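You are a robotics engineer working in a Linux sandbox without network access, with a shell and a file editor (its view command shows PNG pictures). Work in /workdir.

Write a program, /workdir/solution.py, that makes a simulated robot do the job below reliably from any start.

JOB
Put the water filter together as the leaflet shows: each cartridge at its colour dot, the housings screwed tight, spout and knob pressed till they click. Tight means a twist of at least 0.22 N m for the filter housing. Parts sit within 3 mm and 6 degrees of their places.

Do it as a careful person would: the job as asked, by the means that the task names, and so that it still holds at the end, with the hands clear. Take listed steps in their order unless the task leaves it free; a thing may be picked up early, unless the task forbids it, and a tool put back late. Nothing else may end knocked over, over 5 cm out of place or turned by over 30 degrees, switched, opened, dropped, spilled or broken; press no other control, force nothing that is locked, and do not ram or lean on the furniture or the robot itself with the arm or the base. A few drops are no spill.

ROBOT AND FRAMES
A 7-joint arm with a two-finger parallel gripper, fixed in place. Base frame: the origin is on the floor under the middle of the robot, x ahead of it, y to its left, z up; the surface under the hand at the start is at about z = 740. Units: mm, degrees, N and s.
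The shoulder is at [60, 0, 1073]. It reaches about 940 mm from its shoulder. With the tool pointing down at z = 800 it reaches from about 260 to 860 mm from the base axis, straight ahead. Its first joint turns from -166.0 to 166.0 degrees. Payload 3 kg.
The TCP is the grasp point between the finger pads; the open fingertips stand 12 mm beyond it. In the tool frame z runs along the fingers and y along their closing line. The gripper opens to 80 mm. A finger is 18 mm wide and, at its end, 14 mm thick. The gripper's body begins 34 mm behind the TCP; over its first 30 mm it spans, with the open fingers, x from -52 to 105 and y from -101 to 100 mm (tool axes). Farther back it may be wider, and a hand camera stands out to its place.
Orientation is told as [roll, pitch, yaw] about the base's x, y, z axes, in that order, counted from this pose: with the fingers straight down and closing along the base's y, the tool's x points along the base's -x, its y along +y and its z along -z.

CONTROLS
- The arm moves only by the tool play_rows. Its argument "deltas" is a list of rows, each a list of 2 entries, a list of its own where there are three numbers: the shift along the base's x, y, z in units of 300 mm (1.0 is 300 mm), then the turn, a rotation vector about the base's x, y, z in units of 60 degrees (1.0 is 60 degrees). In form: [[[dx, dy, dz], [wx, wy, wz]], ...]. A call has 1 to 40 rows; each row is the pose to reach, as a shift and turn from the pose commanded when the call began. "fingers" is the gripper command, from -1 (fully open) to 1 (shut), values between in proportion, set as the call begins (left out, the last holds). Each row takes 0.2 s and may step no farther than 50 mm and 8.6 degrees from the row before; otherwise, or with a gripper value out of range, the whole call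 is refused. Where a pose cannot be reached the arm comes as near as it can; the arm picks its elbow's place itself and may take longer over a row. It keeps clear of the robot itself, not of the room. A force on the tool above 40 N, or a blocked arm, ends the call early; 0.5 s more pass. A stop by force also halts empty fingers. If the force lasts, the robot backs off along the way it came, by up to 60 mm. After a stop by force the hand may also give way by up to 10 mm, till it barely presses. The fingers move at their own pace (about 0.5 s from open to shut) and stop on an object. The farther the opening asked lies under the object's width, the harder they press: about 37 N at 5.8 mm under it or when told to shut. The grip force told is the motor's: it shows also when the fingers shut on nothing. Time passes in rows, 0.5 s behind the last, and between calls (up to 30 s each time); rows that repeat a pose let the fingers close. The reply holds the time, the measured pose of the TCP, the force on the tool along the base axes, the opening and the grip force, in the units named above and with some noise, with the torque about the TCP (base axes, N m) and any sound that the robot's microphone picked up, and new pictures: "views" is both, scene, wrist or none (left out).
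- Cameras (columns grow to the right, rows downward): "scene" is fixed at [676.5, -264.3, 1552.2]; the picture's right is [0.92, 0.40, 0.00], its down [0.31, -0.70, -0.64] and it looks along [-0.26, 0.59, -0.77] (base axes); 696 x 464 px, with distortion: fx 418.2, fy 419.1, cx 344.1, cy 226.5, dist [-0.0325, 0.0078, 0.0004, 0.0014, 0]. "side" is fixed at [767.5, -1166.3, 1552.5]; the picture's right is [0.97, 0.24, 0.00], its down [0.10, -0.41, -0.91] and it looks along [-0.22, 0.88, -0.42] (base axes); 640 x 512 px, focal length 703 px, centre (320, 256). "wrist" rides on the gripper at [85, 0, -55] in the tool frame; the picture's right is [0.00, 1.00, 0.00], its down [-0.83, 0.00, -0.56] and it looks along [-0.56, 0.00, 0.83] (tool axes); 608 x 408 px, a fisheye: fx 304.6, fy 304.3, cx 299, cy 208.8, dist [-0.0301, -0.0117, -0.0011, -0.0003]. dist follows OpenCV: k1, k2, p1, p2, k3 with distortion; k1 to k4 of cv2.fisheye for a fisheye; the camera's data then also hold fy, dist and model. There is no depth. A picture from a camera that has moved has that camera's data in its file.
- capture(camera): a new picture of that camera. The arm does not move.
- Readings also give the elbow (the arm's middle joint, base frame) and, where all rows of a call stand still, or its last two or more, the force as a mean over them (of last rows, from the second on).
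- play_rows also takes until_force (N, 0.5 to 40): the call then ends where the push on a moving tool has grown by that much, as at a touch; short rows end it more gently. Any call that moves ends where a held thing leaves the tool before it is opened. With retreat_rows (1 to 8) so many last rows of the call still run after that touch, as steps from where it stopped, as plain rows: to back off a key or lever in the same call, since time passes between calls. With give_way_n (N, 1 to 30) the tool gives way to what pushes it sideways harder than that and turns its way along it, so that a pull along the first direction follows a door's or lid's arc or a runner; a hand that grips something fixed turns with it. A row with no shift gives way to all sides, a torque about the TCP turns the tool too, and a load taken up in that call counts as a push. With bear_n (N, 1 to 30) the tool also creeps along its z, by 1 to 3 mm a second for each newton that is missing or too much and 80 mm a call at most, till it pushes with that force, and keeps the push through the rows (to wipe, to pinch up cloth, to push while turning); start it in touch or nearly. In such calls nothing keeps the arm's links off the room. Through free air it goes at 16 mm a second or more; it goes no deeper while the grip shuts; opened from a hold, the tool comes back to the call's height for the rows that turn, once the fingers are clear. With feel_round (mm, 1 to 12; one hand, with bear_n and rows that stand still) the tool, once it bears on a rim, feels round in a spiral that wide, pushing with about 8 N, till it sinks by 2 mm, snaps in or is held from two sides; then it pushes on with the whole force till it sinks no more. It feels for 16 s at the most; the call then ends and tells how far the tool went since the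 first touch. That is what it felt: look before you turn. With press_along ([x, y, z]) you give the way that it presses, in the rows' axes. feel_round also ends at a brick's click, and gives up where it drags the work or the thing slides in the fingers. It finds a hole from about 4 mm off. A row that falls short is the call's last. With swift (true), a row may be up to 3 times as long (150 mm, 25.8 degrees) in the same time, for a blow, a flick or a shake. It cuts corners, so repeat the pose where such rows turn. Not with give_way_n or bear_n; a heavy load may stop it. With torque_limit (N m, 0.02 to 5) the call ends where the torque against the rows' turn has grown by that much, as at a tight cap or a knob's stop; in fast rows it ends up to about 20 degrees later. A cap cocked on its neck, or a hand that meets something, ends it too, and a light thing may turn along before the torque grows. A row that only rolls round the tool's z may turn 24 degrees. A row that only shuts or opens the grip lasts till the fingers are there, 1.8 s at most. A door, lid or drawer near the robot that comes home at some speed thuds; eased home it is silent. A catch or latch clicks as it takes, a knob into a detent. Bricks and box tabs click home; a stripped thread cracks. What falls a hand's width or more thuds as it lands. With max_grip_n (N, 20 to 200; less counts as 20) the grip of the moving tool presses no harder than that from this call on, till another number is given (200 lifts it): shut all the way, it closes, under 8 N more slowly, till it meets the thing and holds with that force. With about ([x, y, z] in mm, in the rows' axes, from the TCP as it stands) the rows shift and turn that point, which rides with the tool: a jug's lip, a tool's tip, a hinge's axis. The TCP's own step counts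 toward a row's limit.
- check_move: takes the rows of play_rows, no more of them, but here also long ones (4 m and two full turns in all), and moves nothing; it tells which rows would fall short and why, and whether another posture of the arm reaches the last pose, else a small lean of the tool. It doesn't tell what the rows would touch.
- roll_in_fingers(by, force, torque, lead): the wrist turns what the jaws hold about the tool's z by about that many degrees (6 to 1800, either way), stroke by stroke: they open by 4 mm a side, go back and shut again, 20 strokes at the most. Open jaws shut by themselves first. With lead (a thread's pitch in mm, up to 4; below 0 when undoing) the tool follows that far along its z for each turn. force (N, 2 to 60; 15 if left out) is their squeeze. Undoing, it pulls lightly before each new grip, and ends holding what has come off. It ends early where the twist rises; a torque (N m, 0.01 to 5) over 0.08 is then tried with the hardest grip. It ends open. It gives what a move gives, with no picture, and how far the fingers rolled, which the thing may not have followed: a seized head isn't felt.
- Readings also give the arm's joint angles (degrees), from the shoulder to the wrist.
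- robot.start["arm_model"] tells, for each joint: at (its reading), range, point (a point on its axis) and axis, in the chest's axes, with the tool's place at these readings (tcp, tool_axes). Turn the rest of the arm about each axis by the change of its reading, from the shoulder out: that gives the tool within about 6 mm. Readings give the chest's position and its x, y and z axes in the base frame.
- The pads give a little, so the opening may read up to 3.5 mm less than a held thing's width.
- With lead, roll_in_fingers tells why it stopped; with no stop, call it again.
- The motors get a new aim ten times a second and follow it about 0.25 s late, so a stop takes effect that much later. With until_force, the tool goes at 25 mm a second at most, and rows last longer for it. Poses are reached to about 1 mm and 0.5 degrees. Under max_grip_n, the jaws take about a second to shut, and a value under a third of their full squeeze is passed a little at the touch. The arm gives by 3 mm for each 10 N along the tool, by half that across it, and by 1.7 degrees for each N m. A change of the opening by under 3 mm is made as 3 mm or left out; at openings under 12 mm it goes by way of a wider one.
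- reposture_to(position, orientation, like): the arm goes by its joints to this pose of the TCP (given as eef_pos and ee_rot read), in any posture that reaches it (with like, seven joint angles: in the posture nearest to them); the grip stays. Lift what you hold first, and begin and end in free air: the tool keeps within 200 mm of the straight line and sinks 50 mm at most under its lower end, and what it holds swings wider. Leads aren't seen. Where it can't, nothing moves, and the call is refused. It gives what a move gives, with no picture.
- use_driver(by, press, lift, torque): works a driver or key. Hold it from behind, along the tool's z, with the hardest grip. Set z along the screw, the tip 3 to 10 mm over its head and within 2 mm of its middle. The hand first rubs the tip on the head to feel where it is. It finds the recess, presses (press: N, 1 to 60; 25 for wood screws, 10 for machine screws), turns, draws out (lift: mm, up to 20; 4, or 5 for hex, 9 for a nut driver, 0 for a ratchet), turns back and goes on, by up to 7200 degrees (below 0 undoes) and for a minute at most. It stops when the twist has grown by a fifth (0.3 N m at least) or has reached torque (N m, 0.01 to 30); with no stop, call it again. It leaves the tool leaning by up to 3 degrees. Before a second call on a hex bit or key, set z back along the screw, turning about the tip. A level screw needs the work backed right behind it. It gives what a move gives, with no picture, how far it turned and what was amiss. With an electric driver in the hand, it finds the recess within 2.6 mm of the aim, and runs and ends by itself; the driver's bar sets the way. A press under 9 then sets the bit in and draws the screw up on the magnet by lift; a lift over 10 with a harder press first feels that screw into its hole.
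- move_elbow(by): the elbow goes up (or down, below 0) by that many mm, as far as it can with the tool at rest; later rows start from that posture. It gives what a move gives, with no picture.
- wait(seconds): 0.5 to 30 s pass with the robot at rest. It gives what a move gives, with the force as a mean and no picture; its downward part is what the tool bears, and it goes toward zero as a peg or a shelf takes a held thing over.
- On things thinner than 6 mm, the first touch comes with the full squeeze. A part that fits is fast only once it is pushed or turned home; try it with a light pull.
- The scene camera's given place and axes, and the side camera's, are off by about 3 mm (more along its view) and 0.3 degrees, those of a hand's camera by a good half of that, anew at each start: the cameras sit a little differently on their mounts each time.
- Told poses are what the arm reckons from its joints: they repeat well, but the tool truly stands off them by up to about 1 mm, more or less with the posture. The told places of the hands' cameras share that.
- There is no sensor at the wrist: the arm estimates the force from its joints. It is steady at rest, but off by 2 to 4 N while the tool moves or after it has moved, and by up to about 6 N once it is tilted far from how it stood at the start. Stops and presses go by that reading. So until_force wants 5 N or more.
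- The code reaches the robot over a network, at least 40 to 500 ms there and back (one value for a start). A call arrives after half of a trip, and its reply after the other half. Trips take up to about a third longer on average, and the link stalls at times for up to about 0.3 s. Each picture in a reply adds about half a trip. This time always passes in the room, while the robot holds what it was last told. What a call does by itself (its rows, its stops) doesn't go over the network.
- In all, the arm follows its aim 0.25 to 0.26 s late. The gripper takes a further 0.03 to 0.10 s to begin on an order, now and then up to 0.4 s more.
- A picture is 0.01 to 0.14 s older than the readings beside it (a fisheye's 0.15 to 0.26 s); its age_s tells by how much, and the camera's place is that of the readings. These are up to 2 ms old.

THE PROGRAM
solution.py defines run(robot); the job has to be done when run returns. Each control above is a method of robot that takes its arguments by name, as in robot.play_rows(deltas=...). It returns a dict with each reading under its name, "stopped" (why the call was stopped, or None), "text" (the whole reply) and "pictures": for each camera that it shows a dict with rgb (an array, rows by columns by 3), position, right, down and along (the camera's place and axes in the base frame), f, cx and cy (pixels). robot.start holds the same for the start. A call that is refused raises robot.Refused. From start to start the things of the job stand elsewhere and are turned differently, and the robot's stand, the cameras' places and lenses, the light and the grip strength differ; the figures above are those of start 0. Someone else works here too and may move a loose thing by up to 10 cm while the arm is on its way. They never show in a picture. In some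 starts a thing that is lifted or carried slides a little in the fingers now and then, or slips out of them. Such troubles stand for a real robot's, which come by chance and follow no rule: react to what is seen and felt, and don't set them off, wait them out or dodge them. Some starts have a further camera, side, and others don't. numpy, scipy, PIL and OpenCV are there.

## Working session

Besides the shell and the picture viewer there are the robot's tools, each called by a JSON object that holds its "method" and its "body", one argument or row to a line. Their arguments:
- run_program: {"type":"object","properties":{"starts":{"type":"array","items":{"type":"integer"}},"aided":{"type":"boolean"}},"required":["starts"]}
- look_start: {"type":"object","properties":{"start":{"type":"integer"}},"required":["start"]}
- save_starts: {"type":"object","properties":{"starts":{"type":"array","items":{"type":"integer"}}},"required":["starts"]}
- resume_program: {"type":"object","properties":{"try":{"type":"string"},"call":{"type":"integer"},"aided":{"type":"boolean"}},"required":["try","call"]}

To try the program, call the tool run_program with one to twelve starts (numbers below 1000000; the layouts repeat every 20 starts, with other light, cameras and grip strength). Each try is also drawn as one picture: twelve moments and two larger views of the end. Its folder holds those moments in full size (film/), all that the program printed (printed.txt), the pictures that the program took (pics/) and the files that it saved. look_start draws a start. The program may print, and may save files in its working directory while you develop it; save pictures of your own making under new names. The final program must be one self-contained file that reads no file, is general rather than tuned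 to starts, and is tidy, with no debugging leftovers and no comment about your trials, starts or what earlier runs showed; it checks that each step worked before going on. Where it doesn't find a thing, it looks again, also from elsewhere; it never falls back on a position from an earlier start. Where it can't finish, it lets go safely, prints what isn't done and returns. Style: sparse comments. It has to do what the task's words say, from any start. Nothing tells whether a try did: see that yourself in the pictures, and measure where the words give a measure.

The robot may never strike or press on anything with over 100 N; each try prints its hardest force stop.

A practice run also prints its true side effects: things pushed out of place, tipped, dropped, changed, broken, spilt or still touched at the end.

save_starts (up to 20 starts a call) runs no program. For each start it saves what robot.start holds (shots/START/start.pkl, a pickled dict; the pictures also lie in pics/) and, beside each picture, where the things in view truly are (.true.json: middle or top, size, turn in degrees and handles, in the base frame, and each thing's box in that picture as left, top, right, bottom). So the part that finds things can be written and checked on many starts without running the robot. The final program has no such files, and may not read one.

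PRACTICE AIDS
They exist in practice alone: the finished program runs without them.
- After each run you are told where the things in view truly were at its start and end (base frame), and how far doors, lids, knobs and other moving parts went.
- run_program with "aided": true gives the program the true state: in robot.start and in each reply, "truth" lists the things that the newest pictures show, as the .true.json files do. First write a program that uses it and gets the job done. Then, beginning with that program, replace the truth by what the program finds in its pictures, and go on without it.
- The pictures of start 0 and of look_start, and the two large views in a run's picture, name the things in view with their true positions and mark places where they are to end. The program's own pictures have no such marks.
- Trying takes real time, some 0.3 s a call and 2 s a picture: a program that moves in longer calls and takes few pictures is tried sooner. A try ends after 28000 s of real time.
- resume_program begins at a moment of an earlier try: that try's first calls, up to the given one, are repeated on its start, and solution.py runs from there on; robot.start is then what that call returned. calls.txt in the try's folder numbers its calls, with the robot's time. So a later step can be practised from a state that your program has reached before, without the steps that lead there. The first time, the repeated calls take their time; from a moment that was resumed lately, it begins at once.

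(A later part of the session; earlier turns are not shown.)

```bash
                      rotvec(flat(0, 0, 0, s * spin) @ pose(turn=s * rest) @ start @ inv(now))) for s in part]
            if not self.rows(steps + steps[-1:], **options):
                return False
        return True

    def rise(self, z):
        return z - self.pose[2, 3] < 3 or self.move(within_reach(at_height(self.pose, z)), step=35)

    def travel(self, goal, **options):
        """Up, then across above everything, turning the way that the wrist allows."""
        if not self.rise(min(goal[2, 3], TRAVEL + 70)):
            raise Trouble('the way up was cut short')
        now = self.pose
        spin = heading(goal[:3, 1]) - heading(now[:3, 1])
        swing = wrap(heading(goal[:3, 3] - SHOULDER) - heading(now[:3, 3] - SHOULDER))
        wanted = swing + self.roll - roll_needed(goal)
        if not self.move(goal, spin=wanted + wrap(spin - wanted), **options):
            raise Trouble('the way across was cut short')

    def feel(self, goal, step=20, force=8, **options):
        """A slow move that ends at a touch; tells whether it got there."""
        for _ in range(4):
            before = self.pose[:3, 3]
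            if self.move(goal, step, until_force=force, **options):
                return True
            if norm(self.pose[:3, 3] - before) < 2:
                break
        return norm(self.pose[:3, 3] - goal[:3, 3]) < 1

    def descend(self, goal, **options):
        if not self.feel(goal, **options):
            raise Trouble('the hand met something on the way down')

    def settle(self, goal, tip=(0, 0, 0)):
        """Takes out the small error that a move leaves at a point of the tool."""
        for _ in range(3):
            if norm((apply(goal, tip) - apply(self.pose, tip))[:2]) > 0.25:
                self.move(goal, step=2)

    def press(self, force, rows=7, **options):
        self.rows([STILL] * rows, bear_n=force, press_along=[0, 0, -1], **options)

    def twist(self, angle, rate, **options):
        """Turns clockwise; tells whether the twist limit ended it."""
        count = int(np.ceil(angle / rate))
        steps = [((0, 0, 0), (0, 0, -angle * k / count)) for k in range(1, count + 1)]
        return not self.rows(steps + steps[-1:], **options)
E
cat > src/e_bench.py <<'E'


# ---------------------------------------------------------------- what stands where

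UPRIGHT = (2, 2, 0.3, 0, 0, 0)
TURNABLE = (2, 2, 0, 0, 0, 2)


class Bench:
    """Finds the things on the table and keeps track of them."""

    def __init__(self, arm):
        self.arm = arm
        self.white, self.mount = None, np.zeros(6)
        self.base, self.fitted, self.model = None, [], assembly([])
        self.fixed, self.loose = {}, {kind: [] for kind in PARTS}
        self.middle = {}

    def look(self):
        self.arm.rows([STILL], views='wrist')
        view = View(self.arm.reply['pictures']['wrist'], self.arm.pose, hand_shape(self.arm.gap), self.white)
        return view.mounted(self.mount)

    def overlook(self, point, roll=0):
        """A picture from high over a point, with the camera facing nearly straight down."""
        yaw = heading(point - SHOULDER) - roll
        tool = tool_pose(apply(flat(*point[:2], 0, yaw), (25, 0, 1075)), yaw, -20)
        self.arm.travel(within_reach(tool), gap=80)
        return self.look()

    def add(self, kind, T):
        self.fitted.append((kind, inv(self.base) @ T))
        self.model = assembly(self.fitted)

    def missing(self, kind):
        return PARTS[kind].count - sum(kind == other for other, _ in self.fitted)

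    def others(self, skip=None):
        things = [(SHAPES[kind], T) for kind, poses in self.loose.items() for T in poses]
        things += [(SHAPES[kind], T) for kind, T in self.fixed.items()]
        things += [] if self.base is None else [(self.model, self.base)]
        return [(shape, T) for shape, T in things if T is not skip]

    def grounded(self, places, kind):
        """Puts places on the surface that a part would stand on there."""
        places = places * (1, 1, 0) + TABLE * UP
        for name in PACKED:
            local = np.abs(apply(inv(self.fixed[name]), places))
            places[(local[:, :2] < SHAPES[name].verts[:, :2].max(0)).all(1), 2] = TABLE + TRAY_FLOOR
        if kind == 'seal':
            local = np.abs(apply(inv(self.fixed['cartridge tray']), places) - (0, RAIL_LINE, 0))
            places[(local[:, :2] < (124, 17)).all(1), 2] = TABLE + TRAY_RIM
        places[(np.abs(apply(inv(self.base), places))[:, :2] < (170, 50)).all(1), 2] = TABLE + SLAB
        return places

    def survey(self):
        views = self.sweep()
        self.white = np.median([view.white for view in views], axis=0)
        self.calibrate()
        for view in views:
            view.mounted(self.mount)
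        places = apply(self.base, square(170, 7) + (60, 200, 0))
        turns = yaws(heading(self.base[:, 0]), 36, 3)
        self.fixed['leaflet'] = self.best(views, SHAPES['leaflet'], places, turns, 3)[1]
        for name in PACKED:
            self.find_tray(name, views)
        for name in PACKED:
            self.scan(name)

    def sweep(self):
        """Looks over the whole table for the two trays and the base between them."""
        places = square(860, 5) + (*SHOULDER[:2], TABLE + TRAY_FLOOR)
        places = places[(abs(norm((places - SHOULDER)[:, :2], axis=1) - 540) < 320) & (places[:, 0] > -150)]
        views = []
        for bearings, radius in (((55, 15, -25), 515), ((-45, -5, 35, 75), 580)):
            views += [self.overlook(apply(flat(*SHOULDER, bearing), (radius, 0, 0))) for bearing in bearings]
            hits = {name: self.distinct(search(views, SHAPES[kind], places), 3, PARTS[kind].sure)
                    for name, kind in (('cartridge tray', 'cap'), ('housing tray', 'housing'))}
            if all(hits.values()):
                self.middle = {name: np.mean([T[:3, 3] for _, T in found], 0) for name, found in hits.items()}
                left, right = self.middle.values()
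                turns = [turn for flip in (0, 180) for turn in yaws(heading(right - left) + flip, 42, 3)]
                between = (left + right) / 2 - TRAY_FLOOR * UP + square(156, 6)
                score, T = self.best(views, self.model, between, turns, 2.5)
                if score > 0.7:
                    self.base = T
                    return views
        raise Trouble('the base and its parts were not found')

    @staticmethod
    def best(views, shape, places, turns, blur, others=()):
        score, T = search(views, shape, places, turns, blur, others)[0]
        return score, fit(views, shape, T, TURNABLE, others)[0]

    @staticmethod
    def distinct(hits, count, least):
        kept = []
        for score, T in hits:
            if score > least and len(kept) < count and all(apart(T, U) > 20 for _, U in kept):
                kept.append((score, T))
        return kept

    def calibrate(self):
        """Views of the base from several sides tell how the camera sits on the hand; one of them shows the dots."""
        views = []
        for z, turns in ((TRAVEL, (90, 0, -90)), (875, (-90, 0, 90))):
            for turn in turns:
                tool = self.base @ tool_pose((-20, -40 * (turn == 0), z - TABLE), 90 + turn)
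                if views and self.arm.pose[2, 3] > z + 10:
                    self.arm.descend(tool)
                else:
                    self.arm.travel(tool)
                views.append(self.look())

        def state(x):
            return [view.mounted(x[:6]) for view in views], self.base @ flat(x[6], x[7], 0, x[8])

        x, support = align(state, self.model, (2, 2, 2, 0.3, 0.3, 0.3, 5, 5, 2), (10, 6, 4, 3, 2, 1.5))
        if support < 0.6:
            raise Trouble('the views of the base do not agree')
        self.mount, self.base = x[:6], state(x)[1]
        r, b, v = (tone.mean(1) for tone in views[4].tones(np.array([apply(self.base, dot + grid((-2, 0, 2))) for dot in DOTS])))
        merit = {'sediment cartridge': v, 'carbon cartridge': -v, 'mineral cartridge': 2 * (r - b)}
        self.order = max(permutations(CARTRIDGES), key=lambda order: sum(merit[kind][k] for k, kind in enumerate(order)))

    def find_tray(self, name, views):
        places = self.middle[name] * (1, 1, 0) + TABLE * UP + square(150, 6)
        self.fixed[name] = self.best(views, SHAPES[name], places, yaws(90, 90, 4), 2.5)[1]
        ends = [attitude(self.fixed[name]) @ flat(0, 0, 0, flip) for flip in (0, 180)]
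        self.fixed[name] = self.best(views, SHAPES[name], self.fixed[name][:3, 3] + square(3, 1), ends, 1.5)[1]
        self.middle[name] = self.fixed[name][:3, 3]

    def scan(self, name, spot=None):
        """Looks for all that is left of a tray's parts, on it, round it and round a further spot."""
        spots = [self.middle[name]] + ([] if spot is None else [spot])
        views = []
        for rolls in ((0, -90), (70, -150)):
            views += [self.overlook(point, roll) for point in spots for roll in rolls]
            self.find_tray(name, views)
            places = np.unique(np.vstack([point // 3 * 3 * (1, 1, 0) + square(240, 3) for point in spots]), axis=0)
            self.loose.update({kind: [] for kind in PACKED[name]})
            for kind in PACKED[name]:
                if self.missing(kind):
                    self.loose[kind] = self.find(kind, views, places)
            if all(len(self.loose[kind]) == self.missing(kind) for kind in PACKED[name]):
                return

    def find(self, kind, views, places):
        shape, part, others = SHAPES[kind], PARTS[kind], self.others()
        if kind == 'spout':
            holders = [apply(self.fixed['housing tray'] @ flat(0, 0, 0, flip), HOLDER) for flip in (0, 180)]
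            score, T = self.best(views, shape, np.vstack([p + square(6, 2) for p in holders]), yaws(0, 180, 6), 1.5, others)
            return [T] if score > part.sure else []
        rated = []
        for score, T in self.distinct(search(views, shape, self.grounded(places, kind), others=others), 10, part.sure - 0.1):
            T, support = fit(views, shape, T, UPRIGHT, others, reaches=(3, 2, 1.5))
            neighbours = [U for poses in self.loose.values() for U in poses] + [self.base @ U for _, U in self.fitted]
            if support > 0.4 and all(apart(T, U) > 25 for U in neighbours):
                rated.append(((likeness(views, shape, T, np.zeros((1, 3)), 1.5, others)[0] + support) / 2, T))
        return [T for _, T in self.distinct(sorted(rated, key=lambda hit: -hit[0]), self.missing(kind), part.sure)]

    def refind(self, view, kind, T, reach=4):
        """The exact pose of a part that stands about where it stood, else None."""
        shape, others = SHAPES[kind], self.others(T)
        step = min(1.5, 2 / view.scale(T[:3, 3] + shape.height * UP))
        score, U = search([view], shape, T[:3, 3] + square(reach, step), [attitude(T)], 2, others)[0]
        if score < PARTS[kind].sure:
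            return None
        return fit([view], shape, U, TURNABLE if kind == 'spout' else UPRIGHT, others)[0]

    def unchanged(self, view):
        """Whether the loose parts that show well near the hand are still in their places."""
        for kind, poses in self.loose.items():
            for T in poses:
                if apart(T, view.tool) < 200 and view.visible(apply(T, SHAPES[kind].verts[::3]), self.others(T)).mean() > 0.8:
                    if self.refind(view, kind, T) is None:
                        return False
        return True

    def follow_base(self, view, held=()):
        """Refines the base's pose; tells whether it is still about where it was."""
        others = [*self.others(self.base), *held]
        turns = yaws(heading(self.base[:, 0]), 1, 1)
        score, T = search([view], self.model, self.base[:3, 3] + square(4, 1), turns, 2, others)[0]
        T, support = fit([view], self.model, T, (2, 2, 0, 0, 0, 0.5), others)
        if score > 0.45 and support > 0.4:
            self.base = T
        return self.base is T

    def find_base(self):
        views = [self.overlook(self.base[:3, 3], roll) for roll in (0, -60)]
        turns = yaws(heading(self.base[:, 0]), 45, 3)
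        score, T = self.best(views, self.model, self.base[:3, 3] + square(150, 5), turns, 2.5)
        if score < 0.5:
            raise Trouble('the base was not found')
        self.base = T

    def roomiest(self, tools, gap, skip=None):
        """Of some poses of the tool the one that keeps the hand best clear of everything, with an easy wrist."""
        points = np.vstack([apply(T, shape.bulk) for shape, T in self.others(skip)])
        points = points[norm(points[:, :2] - tools[0][:2, 3], axis=1) < 220]
        low, high = hand_boxes(gap).transpose(1, 0, 2)[:, :, None]

        def cost(tool):
            local = apply(inv(tool), points)
            out = np.maximum(low - local, local - high)
            room = (norm(out.clip(0), axis=2) + out.max(2).clip(max=0)).min(1, initial=100)
            roll = roll_needed(tool)
            awkward = 0.05 * (roll / 90) ** 2 + max(0, abs(roll + 45) - 135) + max(0, overreach(tool))
            return np.exp(-room / 4).sum() + awkward

        return min(tools, key=cost)
E
cat > src/f_job.py <<'E'


# ---------------------------------------------------------------- the work

HOVER = 40.0
CLEAR = 925.0
TIGHT = 0.32


class Job:
    def __init__(self, robot):
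        self.arm = Arm(robot)
        self.bench = Bench(self.arm)
        self.held = None

    def grips(self, kind, T):
        part = PARTS[kind]
        if kind == 'spout':
            return [T @ tool_pose(part.grip, 180, part.lean)]
        x, y, z = part.grip
        z = max(z, 12.6) if T[2, 3] < TABLE + TRAY_RIM - 2 else z
        return [flat(*T[:3, 3], yaw) @ tool_pose((x, side * y, z), 0, part.lean)
                for yaw in range(0, 360, 5) for side in ((1, -1) if y else (1,))]

    def pick(self, kind):
        """Takes the nearest part of a kind; self.held becomes its pose in the tool's axes."""
        arm, bench, part, shape = self.arm, self.bench, PARTS[kind], SHAPES[kind]
        name = next(name for name, kinds in PACKED.items() if kind in kinds)
        for _ in range(4):
            if bench.loose[kind]:
                T = min(bench.loose[kind], key=lambda T: apart(T, pose(SHOULDER)))
                tool = bench.roomiest(self.grips(kind, T), part.opening, T)
                arm.travel(within_reach(at_height(tool, TRAVEL)), gap=80)
                if bench.unchanged(bench.look()):
                    arm.descend(raised(tool, max(0, shape.height - part.grip[2]) + 35), gap=part.opening)
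                    seen = bench.refind(bench.look(), kind, T, 6)
                    if seen is not None:
                        break
            bench.scan(name)
        else:
            raise Trouble(f'no {kind} was found')
        tool = seen @ inv(T) @ tool if kind == 'spout' else pose(seen[:3, 3] - T[:3, 3]) @ tool
        arm.descend(raised(tool, max(0, shape.height - part.grip[2]) + 16))
        arm.descend(tool, step=4)
        arm.settle(tool)
        arm.fingers(0)
        if abs(arm.gap - part.width) > 3:
            raise Trouble(f'the fingers did not get the {kind}')
        bench.loose[kind] = [U for U in bench.loose[kind] if U is not T]
        self.held = inv(arm.pose) @ (seen if kind == 'spout' else flat(*seen[:3, 3], heading(tool[:, 1]) - 90))
        if not arm.move(raised(arm.pose, 25), step=6):
            raise Trouble(f'the {kind} did not come up')

    def measure_held(self, view, kind):
        """Where the part sits in the fingers now."""
        shape, T = SHAPES[kind], view.tool @ self.held
        pivot = inv(self.held)[:3, 3]
        seen, support = fit([view], shape, T, (1.5, 1, 1.5, 0.5, 1, 0.5 * (kind == 'spout')), pivot=pivot)
        if support < 0.45:
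            raise Trouble(f'the {kind} does not sit well in the fingers')
        self.held = inv(view.tool) @ seen

    def bring(self, kind, xy):
        """Carries the held part to just over its seat; gives the tool's pose that has it home."""
        arm, bench, part = self.arm, self.bench, PARTS[kind]
        for _ in range(3):
            turns = (-90,) if kind == 'spout' else range(0, 360, 5)
            tools = [bench.base @ flat(*xy, part.home if kind != 'seal' else part.entry, turn) @ inv(self.held) for turn in turns]
            seat = inv(bench.base) @ bench.roomiest(tools, part.width + 8) @ self.held
            hover = at_height(seat, part.entry + HOVER)
            arm.travel(within_reach(at_height(bench.base @ seat @ inv(self.held), max(TRAVEL, CLEAR + part.grip[2]))))
            for _ in range(2):
                view = bench.look()
                self.measure_held(view, kind)
                if not bench.follow_base(view, [(SHAPES[kind], view.tool @ self.held)]):
                    break
                tool = bench.base @ hover @ inv(self.held)
                if arm.pose[2, 3] - tool[2, 3] < 25:
                    seat = bench.base @ seat
                    if kind == 'cap':
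                        seat = self.cartridge_top(view, xy, seat)
                    return seat @ inv(self.held)
                arm.descend(tool)
            bench.find_base()
        raise Trouble('the base could not be made out')

    def cartridge_top(self, view, xy, seat):
        """A cartridge may lean in its neck, so the cap goes where its top is seen."""
        kind, T = next((kind, T) for kind, T in self.bench.fitted if kind in CARTRIDGES and norm(T[:2, 3] - xy) < 10)
        T, support = fit([view], SHAPES[kind], self.bench.base @ T, (1, 1, 0.3, 1, 1, 0), [(SHAPES['cap'], view.tool @ self.held)])
        if support < 0.35:
            raise Trouble(f'the {kind} could not be made out')
        return pose((apply(T, (0, 0, 100)) - seat[:3, 3]) * (1, 1, 0)) @ seat

    def insert(self, kind, home):
        """Lowers the held part onto its seat, feeling for the way in if it lands on a rim."""
        arm, part = self.arm, PARTS[kind]
        start = raised(home, part.entry - part.home + 4 if kind != 'seal' else 6)
        arm.descend(start)
        arm.settle(start, self.held[:3, 3])
        if kind == 'seal':
            arm.feel(raised(home, 1), step=1.5, force=6)
            return
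        for _ in range(3):
            arm.feel(raised(home, 1), step=1.5, force=7)
            arm.press(6, rows=5)
            if arm.pose[2, 3] - home[2, 3] < min(6, part.entry - part.home - 3):
                return
            arm.press(10, feel_round=3)
        raise Trouble(f'the {kind} does not go onto its seat')

    def click_home(self):
        for force in (12, 18, 24, 29):
            if not self.arm.clicked:
                self.arm.press(force)

    def let_go(self, kind):
        self.arm.fingers(max(12, PARTS[kind].width + 8))
        self.held = None

    def push_down(self, kind, xy):
        """Presses a part that is on its seat home with the fingertips."""
        arm, bench, part, shape = self.arm, self.bench, PARTS[kind], SHAPES[kind]
        gap = 50 if kind == 'seal' else 0
        tools = [bench.base @ tool_pose((*xy, part.home + shape.height + 12), yaw) for yaw in range(0, 360, 5)]
        home = bench.roomiest(tools, gap)
        start = raised(home, part.entry - part.home + 8)
        arm.rise(start[2, 3] + 15)
        arm.move(at_height(home, arm.pose[2, 3]), step=15, gap=gap)
        arm.descend(start)
        arm.settle(start)
        for force in (6, 14, 22, 29):
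            arm.press(force)
            if force > 10 and arm.pose[2, 3] - home[2, 3] < 1.3:
                break
        arm.press(1, rows=4)

    def screw(self, xy):
        """Turns the held housing down its thread, stroke by stroke, till it is tight."""
        arm = self.arm
        for _ in range(7):
            if arm.twist(min(300, max(8, 95 - arm.roll)), 8, bear_n=6, torque_limit=TIGHT):
                return
            arm.press(1, rows=3)
            z = arm.pose[2, 3]
            arm.fingers(64)
            self.bench.follow_base(self.bench.look(), [(SHAPES['housing'], self.bench.base @ flat(*xy, 37))])
            back = arm.roll + 175
            tool = tool_pose((*apply(self.bench.base, (*xy, 0))[:2], z), heading(arm.pose[:, 1]) - 90 + back)
            arm.move(tool, spin=back)
            arm.settle(tool)
            arm.fingers(0)
        raise Trouble('the housing does not get tight')

    def inspect(self, kind, xy, z):
        """Looks at a seat from over it; gives the part's pose there, or None."""
        arm, bench, shape = self.arm, self.bench, SHAPES[kind]
        arm.rise(TABLE + z + shape.height + 55)
        view = bench.look()
        seat = bench.base @ flat(*xy, z, -90)
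        others = [(SHAPES[k], bench.base @ T) for k, T in bench.fitted if norm(T[:2, 3] - xy) > 10]
        places = seat[:3, 3] + grid((-1.5, 0, 1.5), (-1.5, 0, 1.5), np.arange(-3, 25))
        score, T = search([view], shape, places, [attitude(seat)], 2, others)[0]
        T, support = fit([view], shape, T, (1, 1, 1.5, 1, 1, 3 * (kind == 'spout')), others)
        return T if score > 0.3 and support > 0.3 else None

    def install(self, kind, xy):
        arm, bench, part = self.arm, self.bench, PARTS[kind]
        self.pick(kind)
        home = self.bring(kind, xy)
        arm.clicked = False
        self.insert(kind, home)
        if kind == 'housing':
            self.screw(xy)
        elif kind in ('knob', 'spout'):
            self.click_home()
        elif kind != 'seal':
            arm.press(14)
        if kind != 'seal':
            arm.press(1, rows=4)
        self.let_go(kind)
        if kind == 'seal':
            self.push_down(kind, xy)
        z = SCREWED_HOME if kind == 'housing' else part.home
        T = self.inspect(kind, xy, z)
        if T is None:
            raise Trouble(f'the {kind} is not on its seat')
        bench.add(kind, bench.base @ flat(*xy, z, -90))

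    def steps(self):
        yield from (('seal', xy) for xy in NECKS)
        yield from zip(self.bench.order, NECKS)
        yield from ((kind, xy) for kind in ('cap', 'housing') for xy in NECKS)
        yield from (('knob', STEM), ('trim ring', BOSS), ('spout', BOSS))


def run(robot):
    job = Job(robot)
    try:
        job.bench.survey()
        for kind, xy in job.steps():
            job.install(kind, xy)
        print('The water filter is put together.')
    except Trouble as trouble:
        print('Not finished:', trouble)
    job.arm.rise(TRAVEL + 50)
E
cat > src/z_dev.py <<'E'


# ================================================================ development tracing
import pickle as _pickle, time as _time, traceback as _tb
_log = open('trace.txt', 'w', buffering=1)
_shots = []
_KIND = {'housing seal': 'seal', 'cartridge cap': 'cap', 'filter housing': 'housing', 'valve knob': 'knob', 'spout trim ring': 'trim ring', 'swivel spout': 'spout', 'water filter base': 'base'}
_state = {'calls': 0, 'job': None, 'truth': {}}
def _say(*a): print(*a, file=_log)
def _p(T): return 'None' if T is None else '[%.1f %.1f %.1f|%.1f %.1f %.0f]' % (*T[:3, 3], *(T[:2, 2] * 57.3), heading(T[:, 0]))
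def _name(shape): return next((k for k, s in SHAPES.items() if s is shape), 'base')
def _true(kind, T):
    c = []
    for t in _state['truth']:
        if _KIND.get(t['name'], t['name']) == kind:
            U = flat(*t['centre'], t['yaw'])
            U = U @ pose((0, -8, -27)) if kind == 'base' else U @ pose((0, 23.5, -82)) if kind == 'spout' else raised(U, -SHAPES[kind].height / 2)
            c.append((norm(U[:3, 3] - T[:3, 3]), (T[:3, 3] - U[:3, 3]).round(1).tolist(), t['tilt']))
    return 'err %s tilt %s' % min(c)[1:] if c else ''
def _wrap(owner, name, after):
    f = owner[name] if isinstance(owner, dict) else getattr(owner, name)
    def g(*a, **k):
        r = f(*a, **k)
        after(r, *a, **k)
        return r
    owner.__setitem__(name, g) if isinstance(owner, dict) else setattr(owner, name, g)
def _before(owner, name):
    f = getattr(owner, name)
    def g(s, *a, **k):
        _say('>>', name, *[x for x in a if isinstance(x, (str, tuple))], 'cpu', round(_time.process_time()))
        try: return f(s, *a, **k)
        except Trouble as t:
            _say('!! trouble in', name, t); raise
    setattr(owner, name, g)
def _rows(ok, s, steps, gap=None, **o):
    r = s.reply; _state['calls'] += 1
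    if r.get('truth'): _state['truth'] = r['truth']
    if 'views' in o:
        _shots.append((str(_state['calls']), r)); _say(_state['calls'], 'LOOK', len(_shots) - 1, r['eef_pos'], r['ee_rot']); return
    o = {k[:5]: v for k, v in o.items() if k not in ('press_along', 'max_grip_n')}
    _say(_state['calls'], r['time'], len(steps), o or '', '' if gap is None else f'g{gap}', r['eef_pos'], r['ee_rot'], 'F', r['ft_force'], 'M', r['moment'][2], 'gap', r['finger_gap'], r['grasp_force'], 'j7', r['joint angles'][6],
         *(['HEARD', r['heard']] if r.get('heard') else []), *(['STOP', r['stopped'][:90]] if r['stopped'] else []), *[l for l in r['text'].split('\n') if 'feel' in l or 'felt' in l or 'hardest' in l])
_wrap(Arm, 'rows', _rows)
_wrap(globals(), 'fit', lambda r, v, sh, T, *a, **k: _say('   fit', _name(sh), _p(r[0]), 'moved', _p(inv(T) @ r[0]), 'sup %.2f' % r[1], _true(_name(sh), r[0])))
_wrap(globals(), 'search', lambda r, v, sh, *a, **k: _say('   search', _name(sh), '%.2f' % r[0][0], _p(r[0][1])))
_wrap(Bench, 'calibrate', lambda r, s: _say('   mount', s.mount.round(2), _p(s.base), _true('base', s.base), s.order))
_wrap(Bench, 'find', lambda r, s, kind, *a: _say('   FOUND', kind, [_true(kind, T) or _p(T) for T in r]))
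_wrap(Job, 'inspect', lambda r, s, kind, xy, z: _say('   SEAT', kind, _p(None if r is None else inv(s.bench.base @ flat(*xy, z, -90)) @ r)))
_wrap(Job, '__init__', lambda r, s, robot: _state.update(job=s))
for _n in ('scan', 'find_base', 'calibrate'): _before(Bench, _n)
for _n in [n for n in vars(Job) if n[0] != '_' and n not in ('grips', 'steps', 'measure_held', 'cartridge_top')]: _before(Job, _n)
_run = run
def run(robot):
    try: _run(robot)
    except Exception:
        _say(_tb.format_exc()); raise
    finally:
        _pickle.dump(_shots, open('shots.pkl', 'wb'))
        print('cpu', round(_time.process_time()), 'looks', len(_shots))
E
cat > mk.sh <<'E'
#!/bin/sh
cat src/a_geom.py src/b_vision.py src/c_parts.py src/d_arm.py src/e_bench.py src/f_job.py > solution.py
[ "$1" = final ] || cat src/z_dev.py >> solution.py
python -m py_compile solution.py && wc -l solution.py
E
chmod +x mk.sh; ./mk.sh; cd tmp; python -c "
exec(open('../solution.py').read())
print(assembly([]).reach, hand_shape(40).reach,[ (k,len(s.bulk)) for k,s in SHAPES.items()])"
```

```text
1049 solution.py
179.0977386791916 121.8705050453144 [('seal', 44), ('sediment cartridge', 390), ('carbon cartridge', 390), ('mineral cartridge', 390), ('cap', 68), ('housing', 807), ('knob', 60), ('trim ring', 56), ('spout', 2219), ('cartridge tray', 1498), ('housing tray', 928), ('leaflet', 900)]
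```

```bash
cd /workdir; cat mk.sh; wc -l src/*; cat src/a_geom.py src/b_vision.py
```

```text
#!/bin/sh
cat src/a_geom.py src/b_vision.py src/c_parts.py src/d_arm.py src/e_bench.py src/f_job.py > solution.py
[ "$1" = final ] || cat src/z_dev.py >> solution.py
python -m py_compile solution.py && wc -l solution.py
  159 src/a_geom.py
  197 src/b_vision.py
   98 src/c_parts.py
  118 src/d_arm.py
  212 src/e_bench.py
  206 src/f_job.py
   59 src/z_dev.py
 1049 total
"""Puts the water filter together in the order of its leaflet."""
from collections import namedtuple
from itertools import permutations

import cv2
import numpy as np
from numpy.linalg import inv, norm
from scipy.ndimage import gaussian_filter1d
from scipy.spatial import ConvexHull
from scipy.spatial.transform import Rotation

UP = np.array([0.0, 0.0, 1.0])


class Trouble(Exception):
    """A step did not work out."""


# ---------------------------------------------------------------- geometry

def pose(p=(0, 0, 0), turn=(0, 0, 0)):
    T = np.eye(4)
    T[:3, :3] = Rotation.from_rotvec(turn, degrees=True).as_matrix()
    T[:3, 3] = p
    return T


def flat(x, y, z, yaw=0.0):
    return pose((x, y, z), (0, 0, yaw))


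def tool_pose(p, yaw, lean=0.0):
    """Fingers down; at yaw 0 the camera looks along +x, and a lean tips the hand toward the camera."""
    return flat(*p, yaw) @ pose(turn=(0, 180 - lean, 0))


def raised(T, dz):
    return pose((0, 0, dz)) @ T


def apply(T, pts):
    return np.asarray(pts, float) @ T[:3, :3].T + T[:3, 3]


def rotvec(T):
    return Rotation.from_matrix(T[:3, :3]).as_rotvec(degrees=True)


def unit(v):
    return v / (norm(v, axis=-1, keepdims=True) + 1e-12)


def wrap(deg):
    return (deg + 180) % 360 - 180


def heading(v):
    return np.degrees(np.arctan2(v[1], v[0]))


def apart(T, U):
    return norm(T[:2, 3] - U[:2, 3])


def circle(r, z, n=48):
    a = np.arange(n) * 2 * np.pi / n
    return np.c_[r * np.cos(a), r * np.sin(a), np.full(n, float(z))]


def grid(xs, ys=(0,), zs=(0,)):
    return np.stack(np.meshgrid(xs, ys, zs), -1).reshape(-1, 3).astype(float)


def square(reach, step):
    line = np.arange(-reach, reach + 1e-6, step)
    return grid(line, line)


class Convex:
    def __init__(self, verts):
        self.verts = np.asarray(verts, float)
        self.planes = np.unique(ConvexHull(self.verts).equations.round(5), axis=0)
        self.mid = self.verts.mean(0)
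        self.radius = norm(self.verts - self.mid, axis=1).max()

    def hides(self, eye, pts, grow=0.0):
        """Which lines from the eye to the points pass through this solid."""
        d = pts - eye
        out = np.zeros(len(pts), bool)
        near = norm(np.cross(unit(d), self.mid - eye), axis=1) < self.radius + grow
        if near.any():
            rate = d[near] @ self.planes[:, :3].T
            rate[np.abs(rate) < 1e-9] = 1e-9
            t = (grow - self.planes[:, 3] - self.planes[:, :3] @ eye) / rate
            enter = np.where(rate < 0, t, 0).max(1)
            out[near] = enter < np.where(rate > 0, t, 1).min(1).clip(max=1)
        return out

    def outline(self, eye, spacing):
        """Points of the silhouette, with tangents and outward directions."""
        along = unit(self.mid - eye)
        u = unit(np.cross(along, (0.3, 0.5, 0.81)))
        d = self.verts - eye
        image = np.c_[d @ u, d @ np.cross(along, u)] / (d @ along)[:, None]
        loop = self.verts[cv2.convexHull((1e3 * image).astype(np.float32), returnPoints=False)[:, 0]]
        loop = np.vstack([loop, loop[:1]])
        s = np.r_[0, np.cumsum(norm(np.diff(loop, axis=0), axis=1))]
        at = np.arange(0, s[-1], spacing)
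        pts, ahead, behind = (np.stack([np.interp((at + k) % s[-1], s, c) for c in loop.T], 1) for k in (0, 0.7, -0.7))
        return pts, unit(ahead - behind), unit(pts - self.mid)

    def column(self):
        """Points round the room that this solid and all beneath it take up."""
        ring = self.outline(self.mid + 3000 * UP, 4)[0] * (1, 1, 0)
        return np.vstack([ring + z * UP for z in np.arange(self.verts[:, 2].max(), 0, -8)])


def lathe(profile, at=(0, 0, 0)):
    return Convex(np.vstack([circle(r, z) for r, z in profile]) + at)


def pipe(a, b, r):
    a, b = np.array(a, float), np.array(b, float)
    ring = Rotation.align_vectors([b - a], [UP])[0].apply(circle(r, 0, 16))
    return Convex(np.vstack([a + ring, b + ring]))


class Shape:
    """Convex solids and round holes (centre, radius, depth), each with the cue that shows its edge."""

    def __init__(self, solids, holes=(), colour=None, spots=(), hollow=False, bulk=None):
        self.solids, self.holes, self.colour, self.spots, self.hollow = solids, holes, colour, spots, hollow
        self.verts = np.vstack([solid.verts for solid, _ in solids])
        self.height = self.verts[:, 2].max()
        self.reach = norm(np.ptp(self.verts, axis=0)) / 2
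        self.bulk = np.vstack([solid.column() for solid, _ in solids]) if bulk is None else bulk

    def hides(self, eye, pts, grow=0.0, skip=None):
        out = np.zeros(len(pts), bool)
        for solid, _ in self.solids:
            if solid is not skip:
                out |= solid.hides(eye, pts, grow)
        return out

    def contour(self, eye, spacing):
        """Visible edges as (cue, points, tangents, directions in which the cue falls)."""
        parts = []
        for solid, cue in self.solids:
            if cue:
                pts, tangent, out = solid.outline(eye, spacing)
                keep = ~self.hides(eye, pts, 0.2, skip=solid)
                parts.append((cue, pts[keep], tangent[keep], out[keep]))
        for centre, r, depth, cue in self.holes:
            radial = circle(1, 0, max(14, int(2 * np.pi * r / spacing)))
            pts = centre + r * radial
            keep = ~self.hides(eye, pts + 0.5 * UP)
            pts[radial @ (eye - centre) < r, 2] -= depth
            parts.append((cue, pts[keep], np.cross(UP, radial)[keep], -radial[keep]))
        return [part for part in parts if len(part[1])]


# ---------------------------------------------------------------- pictures

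CUES = {'light': (1 / 3, 1 / 3, 1 / 3), 'dark': (-1 / 3, -1 / 3, -1 / 3), 'orange': (0.7, 0, -0.7),
        'green': (-0.7, 1, -0.3), 'blue': (-1, 0, 1)}
# Tests on the logarithms of red over green, blue over green, and green over the picture's white.
COLOURS = {'green': lambda r, b, v: (r < -0.4) & (b < -0.12),
           'orange': lambda r, b, v: (r > 0.3) & (b < -0.35) & (v > -1.1),
           'blue': lambda r, b, v: (b - r > 0.2) & (b > 0.05),
           'deep blue': lambda r, b, v: (b - r > 0.55) & (b > 0.25),
           'black': lambda r, b, v: (abs(r) < 0.2) & (abs(b) < 0.2) & (v < -0.62),
           'white': lambda r, b, v: (abs(r) < 0.1) & (abs(b + 0.05) < 0.1) & (v > -0.55),
           'grey': lambda r, b, v: (abs(r) < 0.15) & (abs(b) < 0.15) & (v > -0.75),
           'slate': lambda r, b, v: (b - r > 0.035) & (b - r < 0.25)}


class View:
    """A picture of the hand's fisheye camera, with the tool's pose and the hand that hides part of it."""

    def __init__(self, pic, tool, hand, white=None):
        self.told = np.array(pic['position'], float), np.array([pic['right'], pic['down'], pic['along']], float)
        self.eye, self.axes = self.told
        self.tool, self.hand = tool, hand
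        self.f = np.array([pic['f'], pic['fy']], float)
        self.c = np.array([pic['cx'], pic['cy']], float)
        self.dist = np.array(pic['dist'], float)
        rgb = np.asarray(pic['rgb'], np.float32)
        grey = rgb.mean(2)
        lo, hi = np.percentile(grey, (60, 90))
        self.white = np.median(rgb[(grey >= lo) & (grey <= hi)], axis=0)
        tint = self.white if white is None else white * self.white.mean() / white.mean()
        self.rgb = (rgb / tint).astype(np.float32)
        self.size = np.array(grey.shape[::-1])
        self.fields = {}

    def mounted(self, error):
        """Corrects the camera's place by a shift and a turn in the tool's axes."""
        R = self.tool[:3, :3]
        self.eye = self.told[0] + R @ error[:3]
        self.axes = self.told[1] @ (R @ pose(turn=error[3:6])[:3, :3] @ R.T).T
        return self

    def project(self, pts):
        q = (pts - self.eye) @ self.axes.T
        r = np.hypot(q[..., 0], q[..., 1]) + 1e-9
        t = np.minimum(np.arctan2(r, q[..., 2]), 1.5)
        t2, k = t * t, self.dist
        s = t * (1 + t2 * (k[0] + t2 * (k[1] + t2 * (k[2] + t2 * k[3])))) / r
        return q[..., :2] * s[..., None] * self.f + self.c

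    def inside(self, px, margin=3):
        framed = ((px > margin) & (px < self.size - 1 - margin)).all(-1)
        return framed & (norm(px - self.c, axis=-1) < 0.49 * self.size[0] - margin)

    def visible(self, pts, others=()):
        ok = self.inside(self.project(pts))
        for shape, T in [(self.hand, self.tool), *others]:
            if ok.any() and not shape.hollow:
                back = inv(T)
                ok[ok] = ~shape.hides(apply(back, self.eye), apply(back, pts[ok] + 2.5 * unit(self.eye - pts[ok])), 0.5)
        return ok

    def sample(self, px, image=None):
        px = np.asarray(px, np.float32)
        rows = px.reshape(-1, px.shape[-2], 2)
        out = cv2.remap(self.rgb if image is None else image, rows[..., 0], rows[..., 1], cv2.INTER_LINEAR)
        return out.reshape(*px.shape[:-1], -1)

    def tones(self, pts):
        r, g, b = np.moveaxis(np.log(self.sample(self.project(pts)) + 0.01), -1, 0)
        return r - g, b - g, g

    def field(self, cue, blur):
        """The direction in which a cue falls, saturated; for 'any', an edge's doubled angle."""
        if (cue, blur) not in self.fields:
            soft = cv2.GaussianBlur(np.log(self.rgb + 0.15), (0, 0), blur)
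            dy, dx = np.array(np.gradient(soft, axis=(0, 1))) * -blur
            if cue == 'any':
                xx, xy, yy = (dx * dx).mean(2), (dx * dy).mean(2), (dy * dy).mean(2)
                field = np.dstack([xx - yy, 2 * xy]) / (xx + yy + 0.012 ** 2)[..., None]
            else:
                field = np.dstack([dx @ CUES[cue], dy @ CUES[cue]])
                field /= np.sqrt((field ** 2).sum(2, keepdims=True) + 0.012 ** 2)
            self.fields[cue, blur] = field.astype(np.float32)
        return self.fields[cue, blur]

    def scale(self, p):
        """Pixels to the millimetre at a point."""
        return self.f[0] / norm(p - self.eye)

    def trace(self, shape, T, spacing, others):
        """A shape's visible edges as (cue, share of all its edges, own points, pixels, tangents, normals)."""
        parts = shape.contour(apply(inv(T), self.eye), spacing)
        count = sum(len(part[1]) for part in parts)
        for cue, local, tangent, out in parts:
            keep = self.visible(apply(T, local), others)
            if keep.any():
                px, ahead, outside = (self.project(apply(T, (local + 0.1 * d)[keep])) for d in (0, tangent, out))
                t = unit(ahead - px)
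                n = t[:, ::-1] * (1, -1)
                yield cue, 1 / count, local[keep], px, t, n * np.sign(((outside - px) * n).sum(1, keepdims=True))


def edges(view, shape, T, reach, others=()):
    """For each visible point of a shape the best edge within reach (px): point, edge pixel, normal, weight."""
    found = [(np.zeros((0, 3)), np.zeros((0, 2)), np.zeros((0, 2)), np.zeros(0))]
    steps = np.arange(-reach - 2.5, reach + 2.51, 0.5)
    s = steps[4:-4]
    for cue, _, local, px, t, n in view.trace(shape, T, np.clip(3 / view.scale(T[:3, 3]), 1.2, 5), others):
        line = px[:, None] + steps[:, None] * n[:, None]
        colour = sum(view.sample(line + k * t[:, None]) for k in (-1, 0, 1)) / 3
        slope = -2 * gaussian_filter1d(colour, 1.3, axis=1, order=1)[:, 4:-4]
        g = norm(slope, axis=2) / 1.7 if cue == 'any' else slope @ np.array(CUES[cue])
        peak = (g[:, 1:-1] >= g[:, :-2]) & (g[:, 1:-1] > g[:, 2:])
        merit = np.where(peak, np.sqrt(g[:, 1:-1].clip(0)) * np.exp(-0.5 * (s[1:-1] / reach) ** 2), 0)
        i, row = merit.argmax(1) + 1, np.arange(len(px))
        a, b, c = g[row, i - 1], g[row, i], g[row, i + 1]
        offset = s[i] + np.clip(0.25 * (a - c) / np.minimum(a - 2 * b + c, -1e-9), -0.5, 0.5)
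        found.append((local, px + offset[:, None] * n, n, (merit.max(1) > 0) * np.clip((b - 0.008) / 0.03, 0, 1)))
    return [np.concatenate(column) for column in zip(*found)]


def align(state, shape, sigma, reaches, others=()):
    """Finds the x, of prior width sigma, for which state(x) = (views, pose) lays a shape on its edges.

    Also gives the share of the outline that then has an edge."""
    sigma = np.array(sigma, float)
    x, free = np.zeros(len(sigma)), np.flatnonzero(sigma)
    prior = 1 / sigma[free] ** 2

    def misfit(x):
        views, T = state(x)
        return np.concatenate([((v.project(apply(T, pts)) - px) * n).sum(1) for v, (pts, px, n, _) in zip(views, seen)])

    for reach in reaches:
        views, T = state(x)
        seen = [edges(v, shape, T, reach, others) for v in views]
        weight = np.concatenate([found[3] for found in seen])
        if len(weight) < 10:
            return 0 * x, 0.0
        for _ in range(4):
            r = misfit(x)
            J = np.stack([(misfit(x + 0.01 * np.eye(len(x))[k]) - r) / 0.01 for k in free], 1)
            w = weight / (1 + (3 * r / reach) ** 2) / max(1.0, reach / 3) ** 2
            x[free] -= np.linalg.solve(J.T @ (w[:, None] * J) + np.diag(prior), J.T @ (w * r) + prior * x[free])
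    return x, float(np.mean(weight * (np.abs(misfit(x)) < 1.2)))


def fit(views, shape, T, sigma, others=(), pivot=(0, 0, 0), reaches=(5, 3, 2, 1.5)):
    """Refines a pose by shifts and turns in its own axes."""
    before, after = T @ pose(pivot), inv(pose(pivot))
    x, support = align(lambda x: (views, before @ pose(x[:3], x[3:]) @ after), shape, sigma, reaches, others)
    return before @ pose(x[:3], x[3:]) @ after, support


def likeness(views, shape, T, shifts, blur, others=()):
    """How well outline and colour agree with the pictures (up to 1), at T moved by each shift."""
    paint = np.ones(len(shifts))
    if shape.colour:
        spots = apply(T, shape.spots) + shifts[:, None]
        right = [COLOURS[shape.colour](*v.tones(spots)) for v in views]
        if np.any(right, axis=0).mean(1).max() < 0.3:
            return 0 * paint
        seen = np.array([v.visible(spots.reshape(-1, 3), others).reshape(spots.shape[:2]) for v in views])
        paint = np.clip((seen & right).mean(2).sum(0) / np.maximum(seen.mean(2).sum(0), 0.3) / 0.6, 0, 1)
    total, weight = np.zeros((2, len(shifts)))
    for view in views:
        for cue, share, local, _, _, n in view.trace(shape, T, shape.reach / 9, others):
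            if cue == 'any':
                n = np.c_[n[:, 0] ** 2 - n[:, 1] ** 2, 2 * n[:, 0] * n[:, 1]]
            px = view.project(apply(T, local) + shifts[:, None])
            ok = view.inside(px)
            total += share * (ok * (view.sample(px, view.field(cue, blur)) * n).sum(2)).sum(1)
            weight += share * ok.sum(1)
    return paint * total / np.maximum(weight, 0.5)


def search(views, shape, places, turns=(np.eye(4),), blur=1.5, others=()):
    """Ranks the poses that the places and turns give, best first, as (likeness, pose)."""
    cells = np.unique((places - places.min(0)) // max(40, shape.reach), axis=0, return_inverse=True)[1].ravel()
    found = []
    for cell in range(cells.max() + 1):
        group = places[cells == cell]
        middle = group.mean(0)
        for turn in turns:
            scores = likeness(views, shape, pose(middle) @ turn, group - middle, blur, others)
            found.append((scores.max(), pose(group[scores.argmax()]) @ turn))
    return sorted(found, key=lambda hit: -hit[0])


def yaws(middle, reach, step):
    return [flat(0, 0, 0, middle + d) for d in np.arange(-reach, reach + 1e-6, step)]


def attitude(T):
    return pose(turn=rotvec(T))
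```

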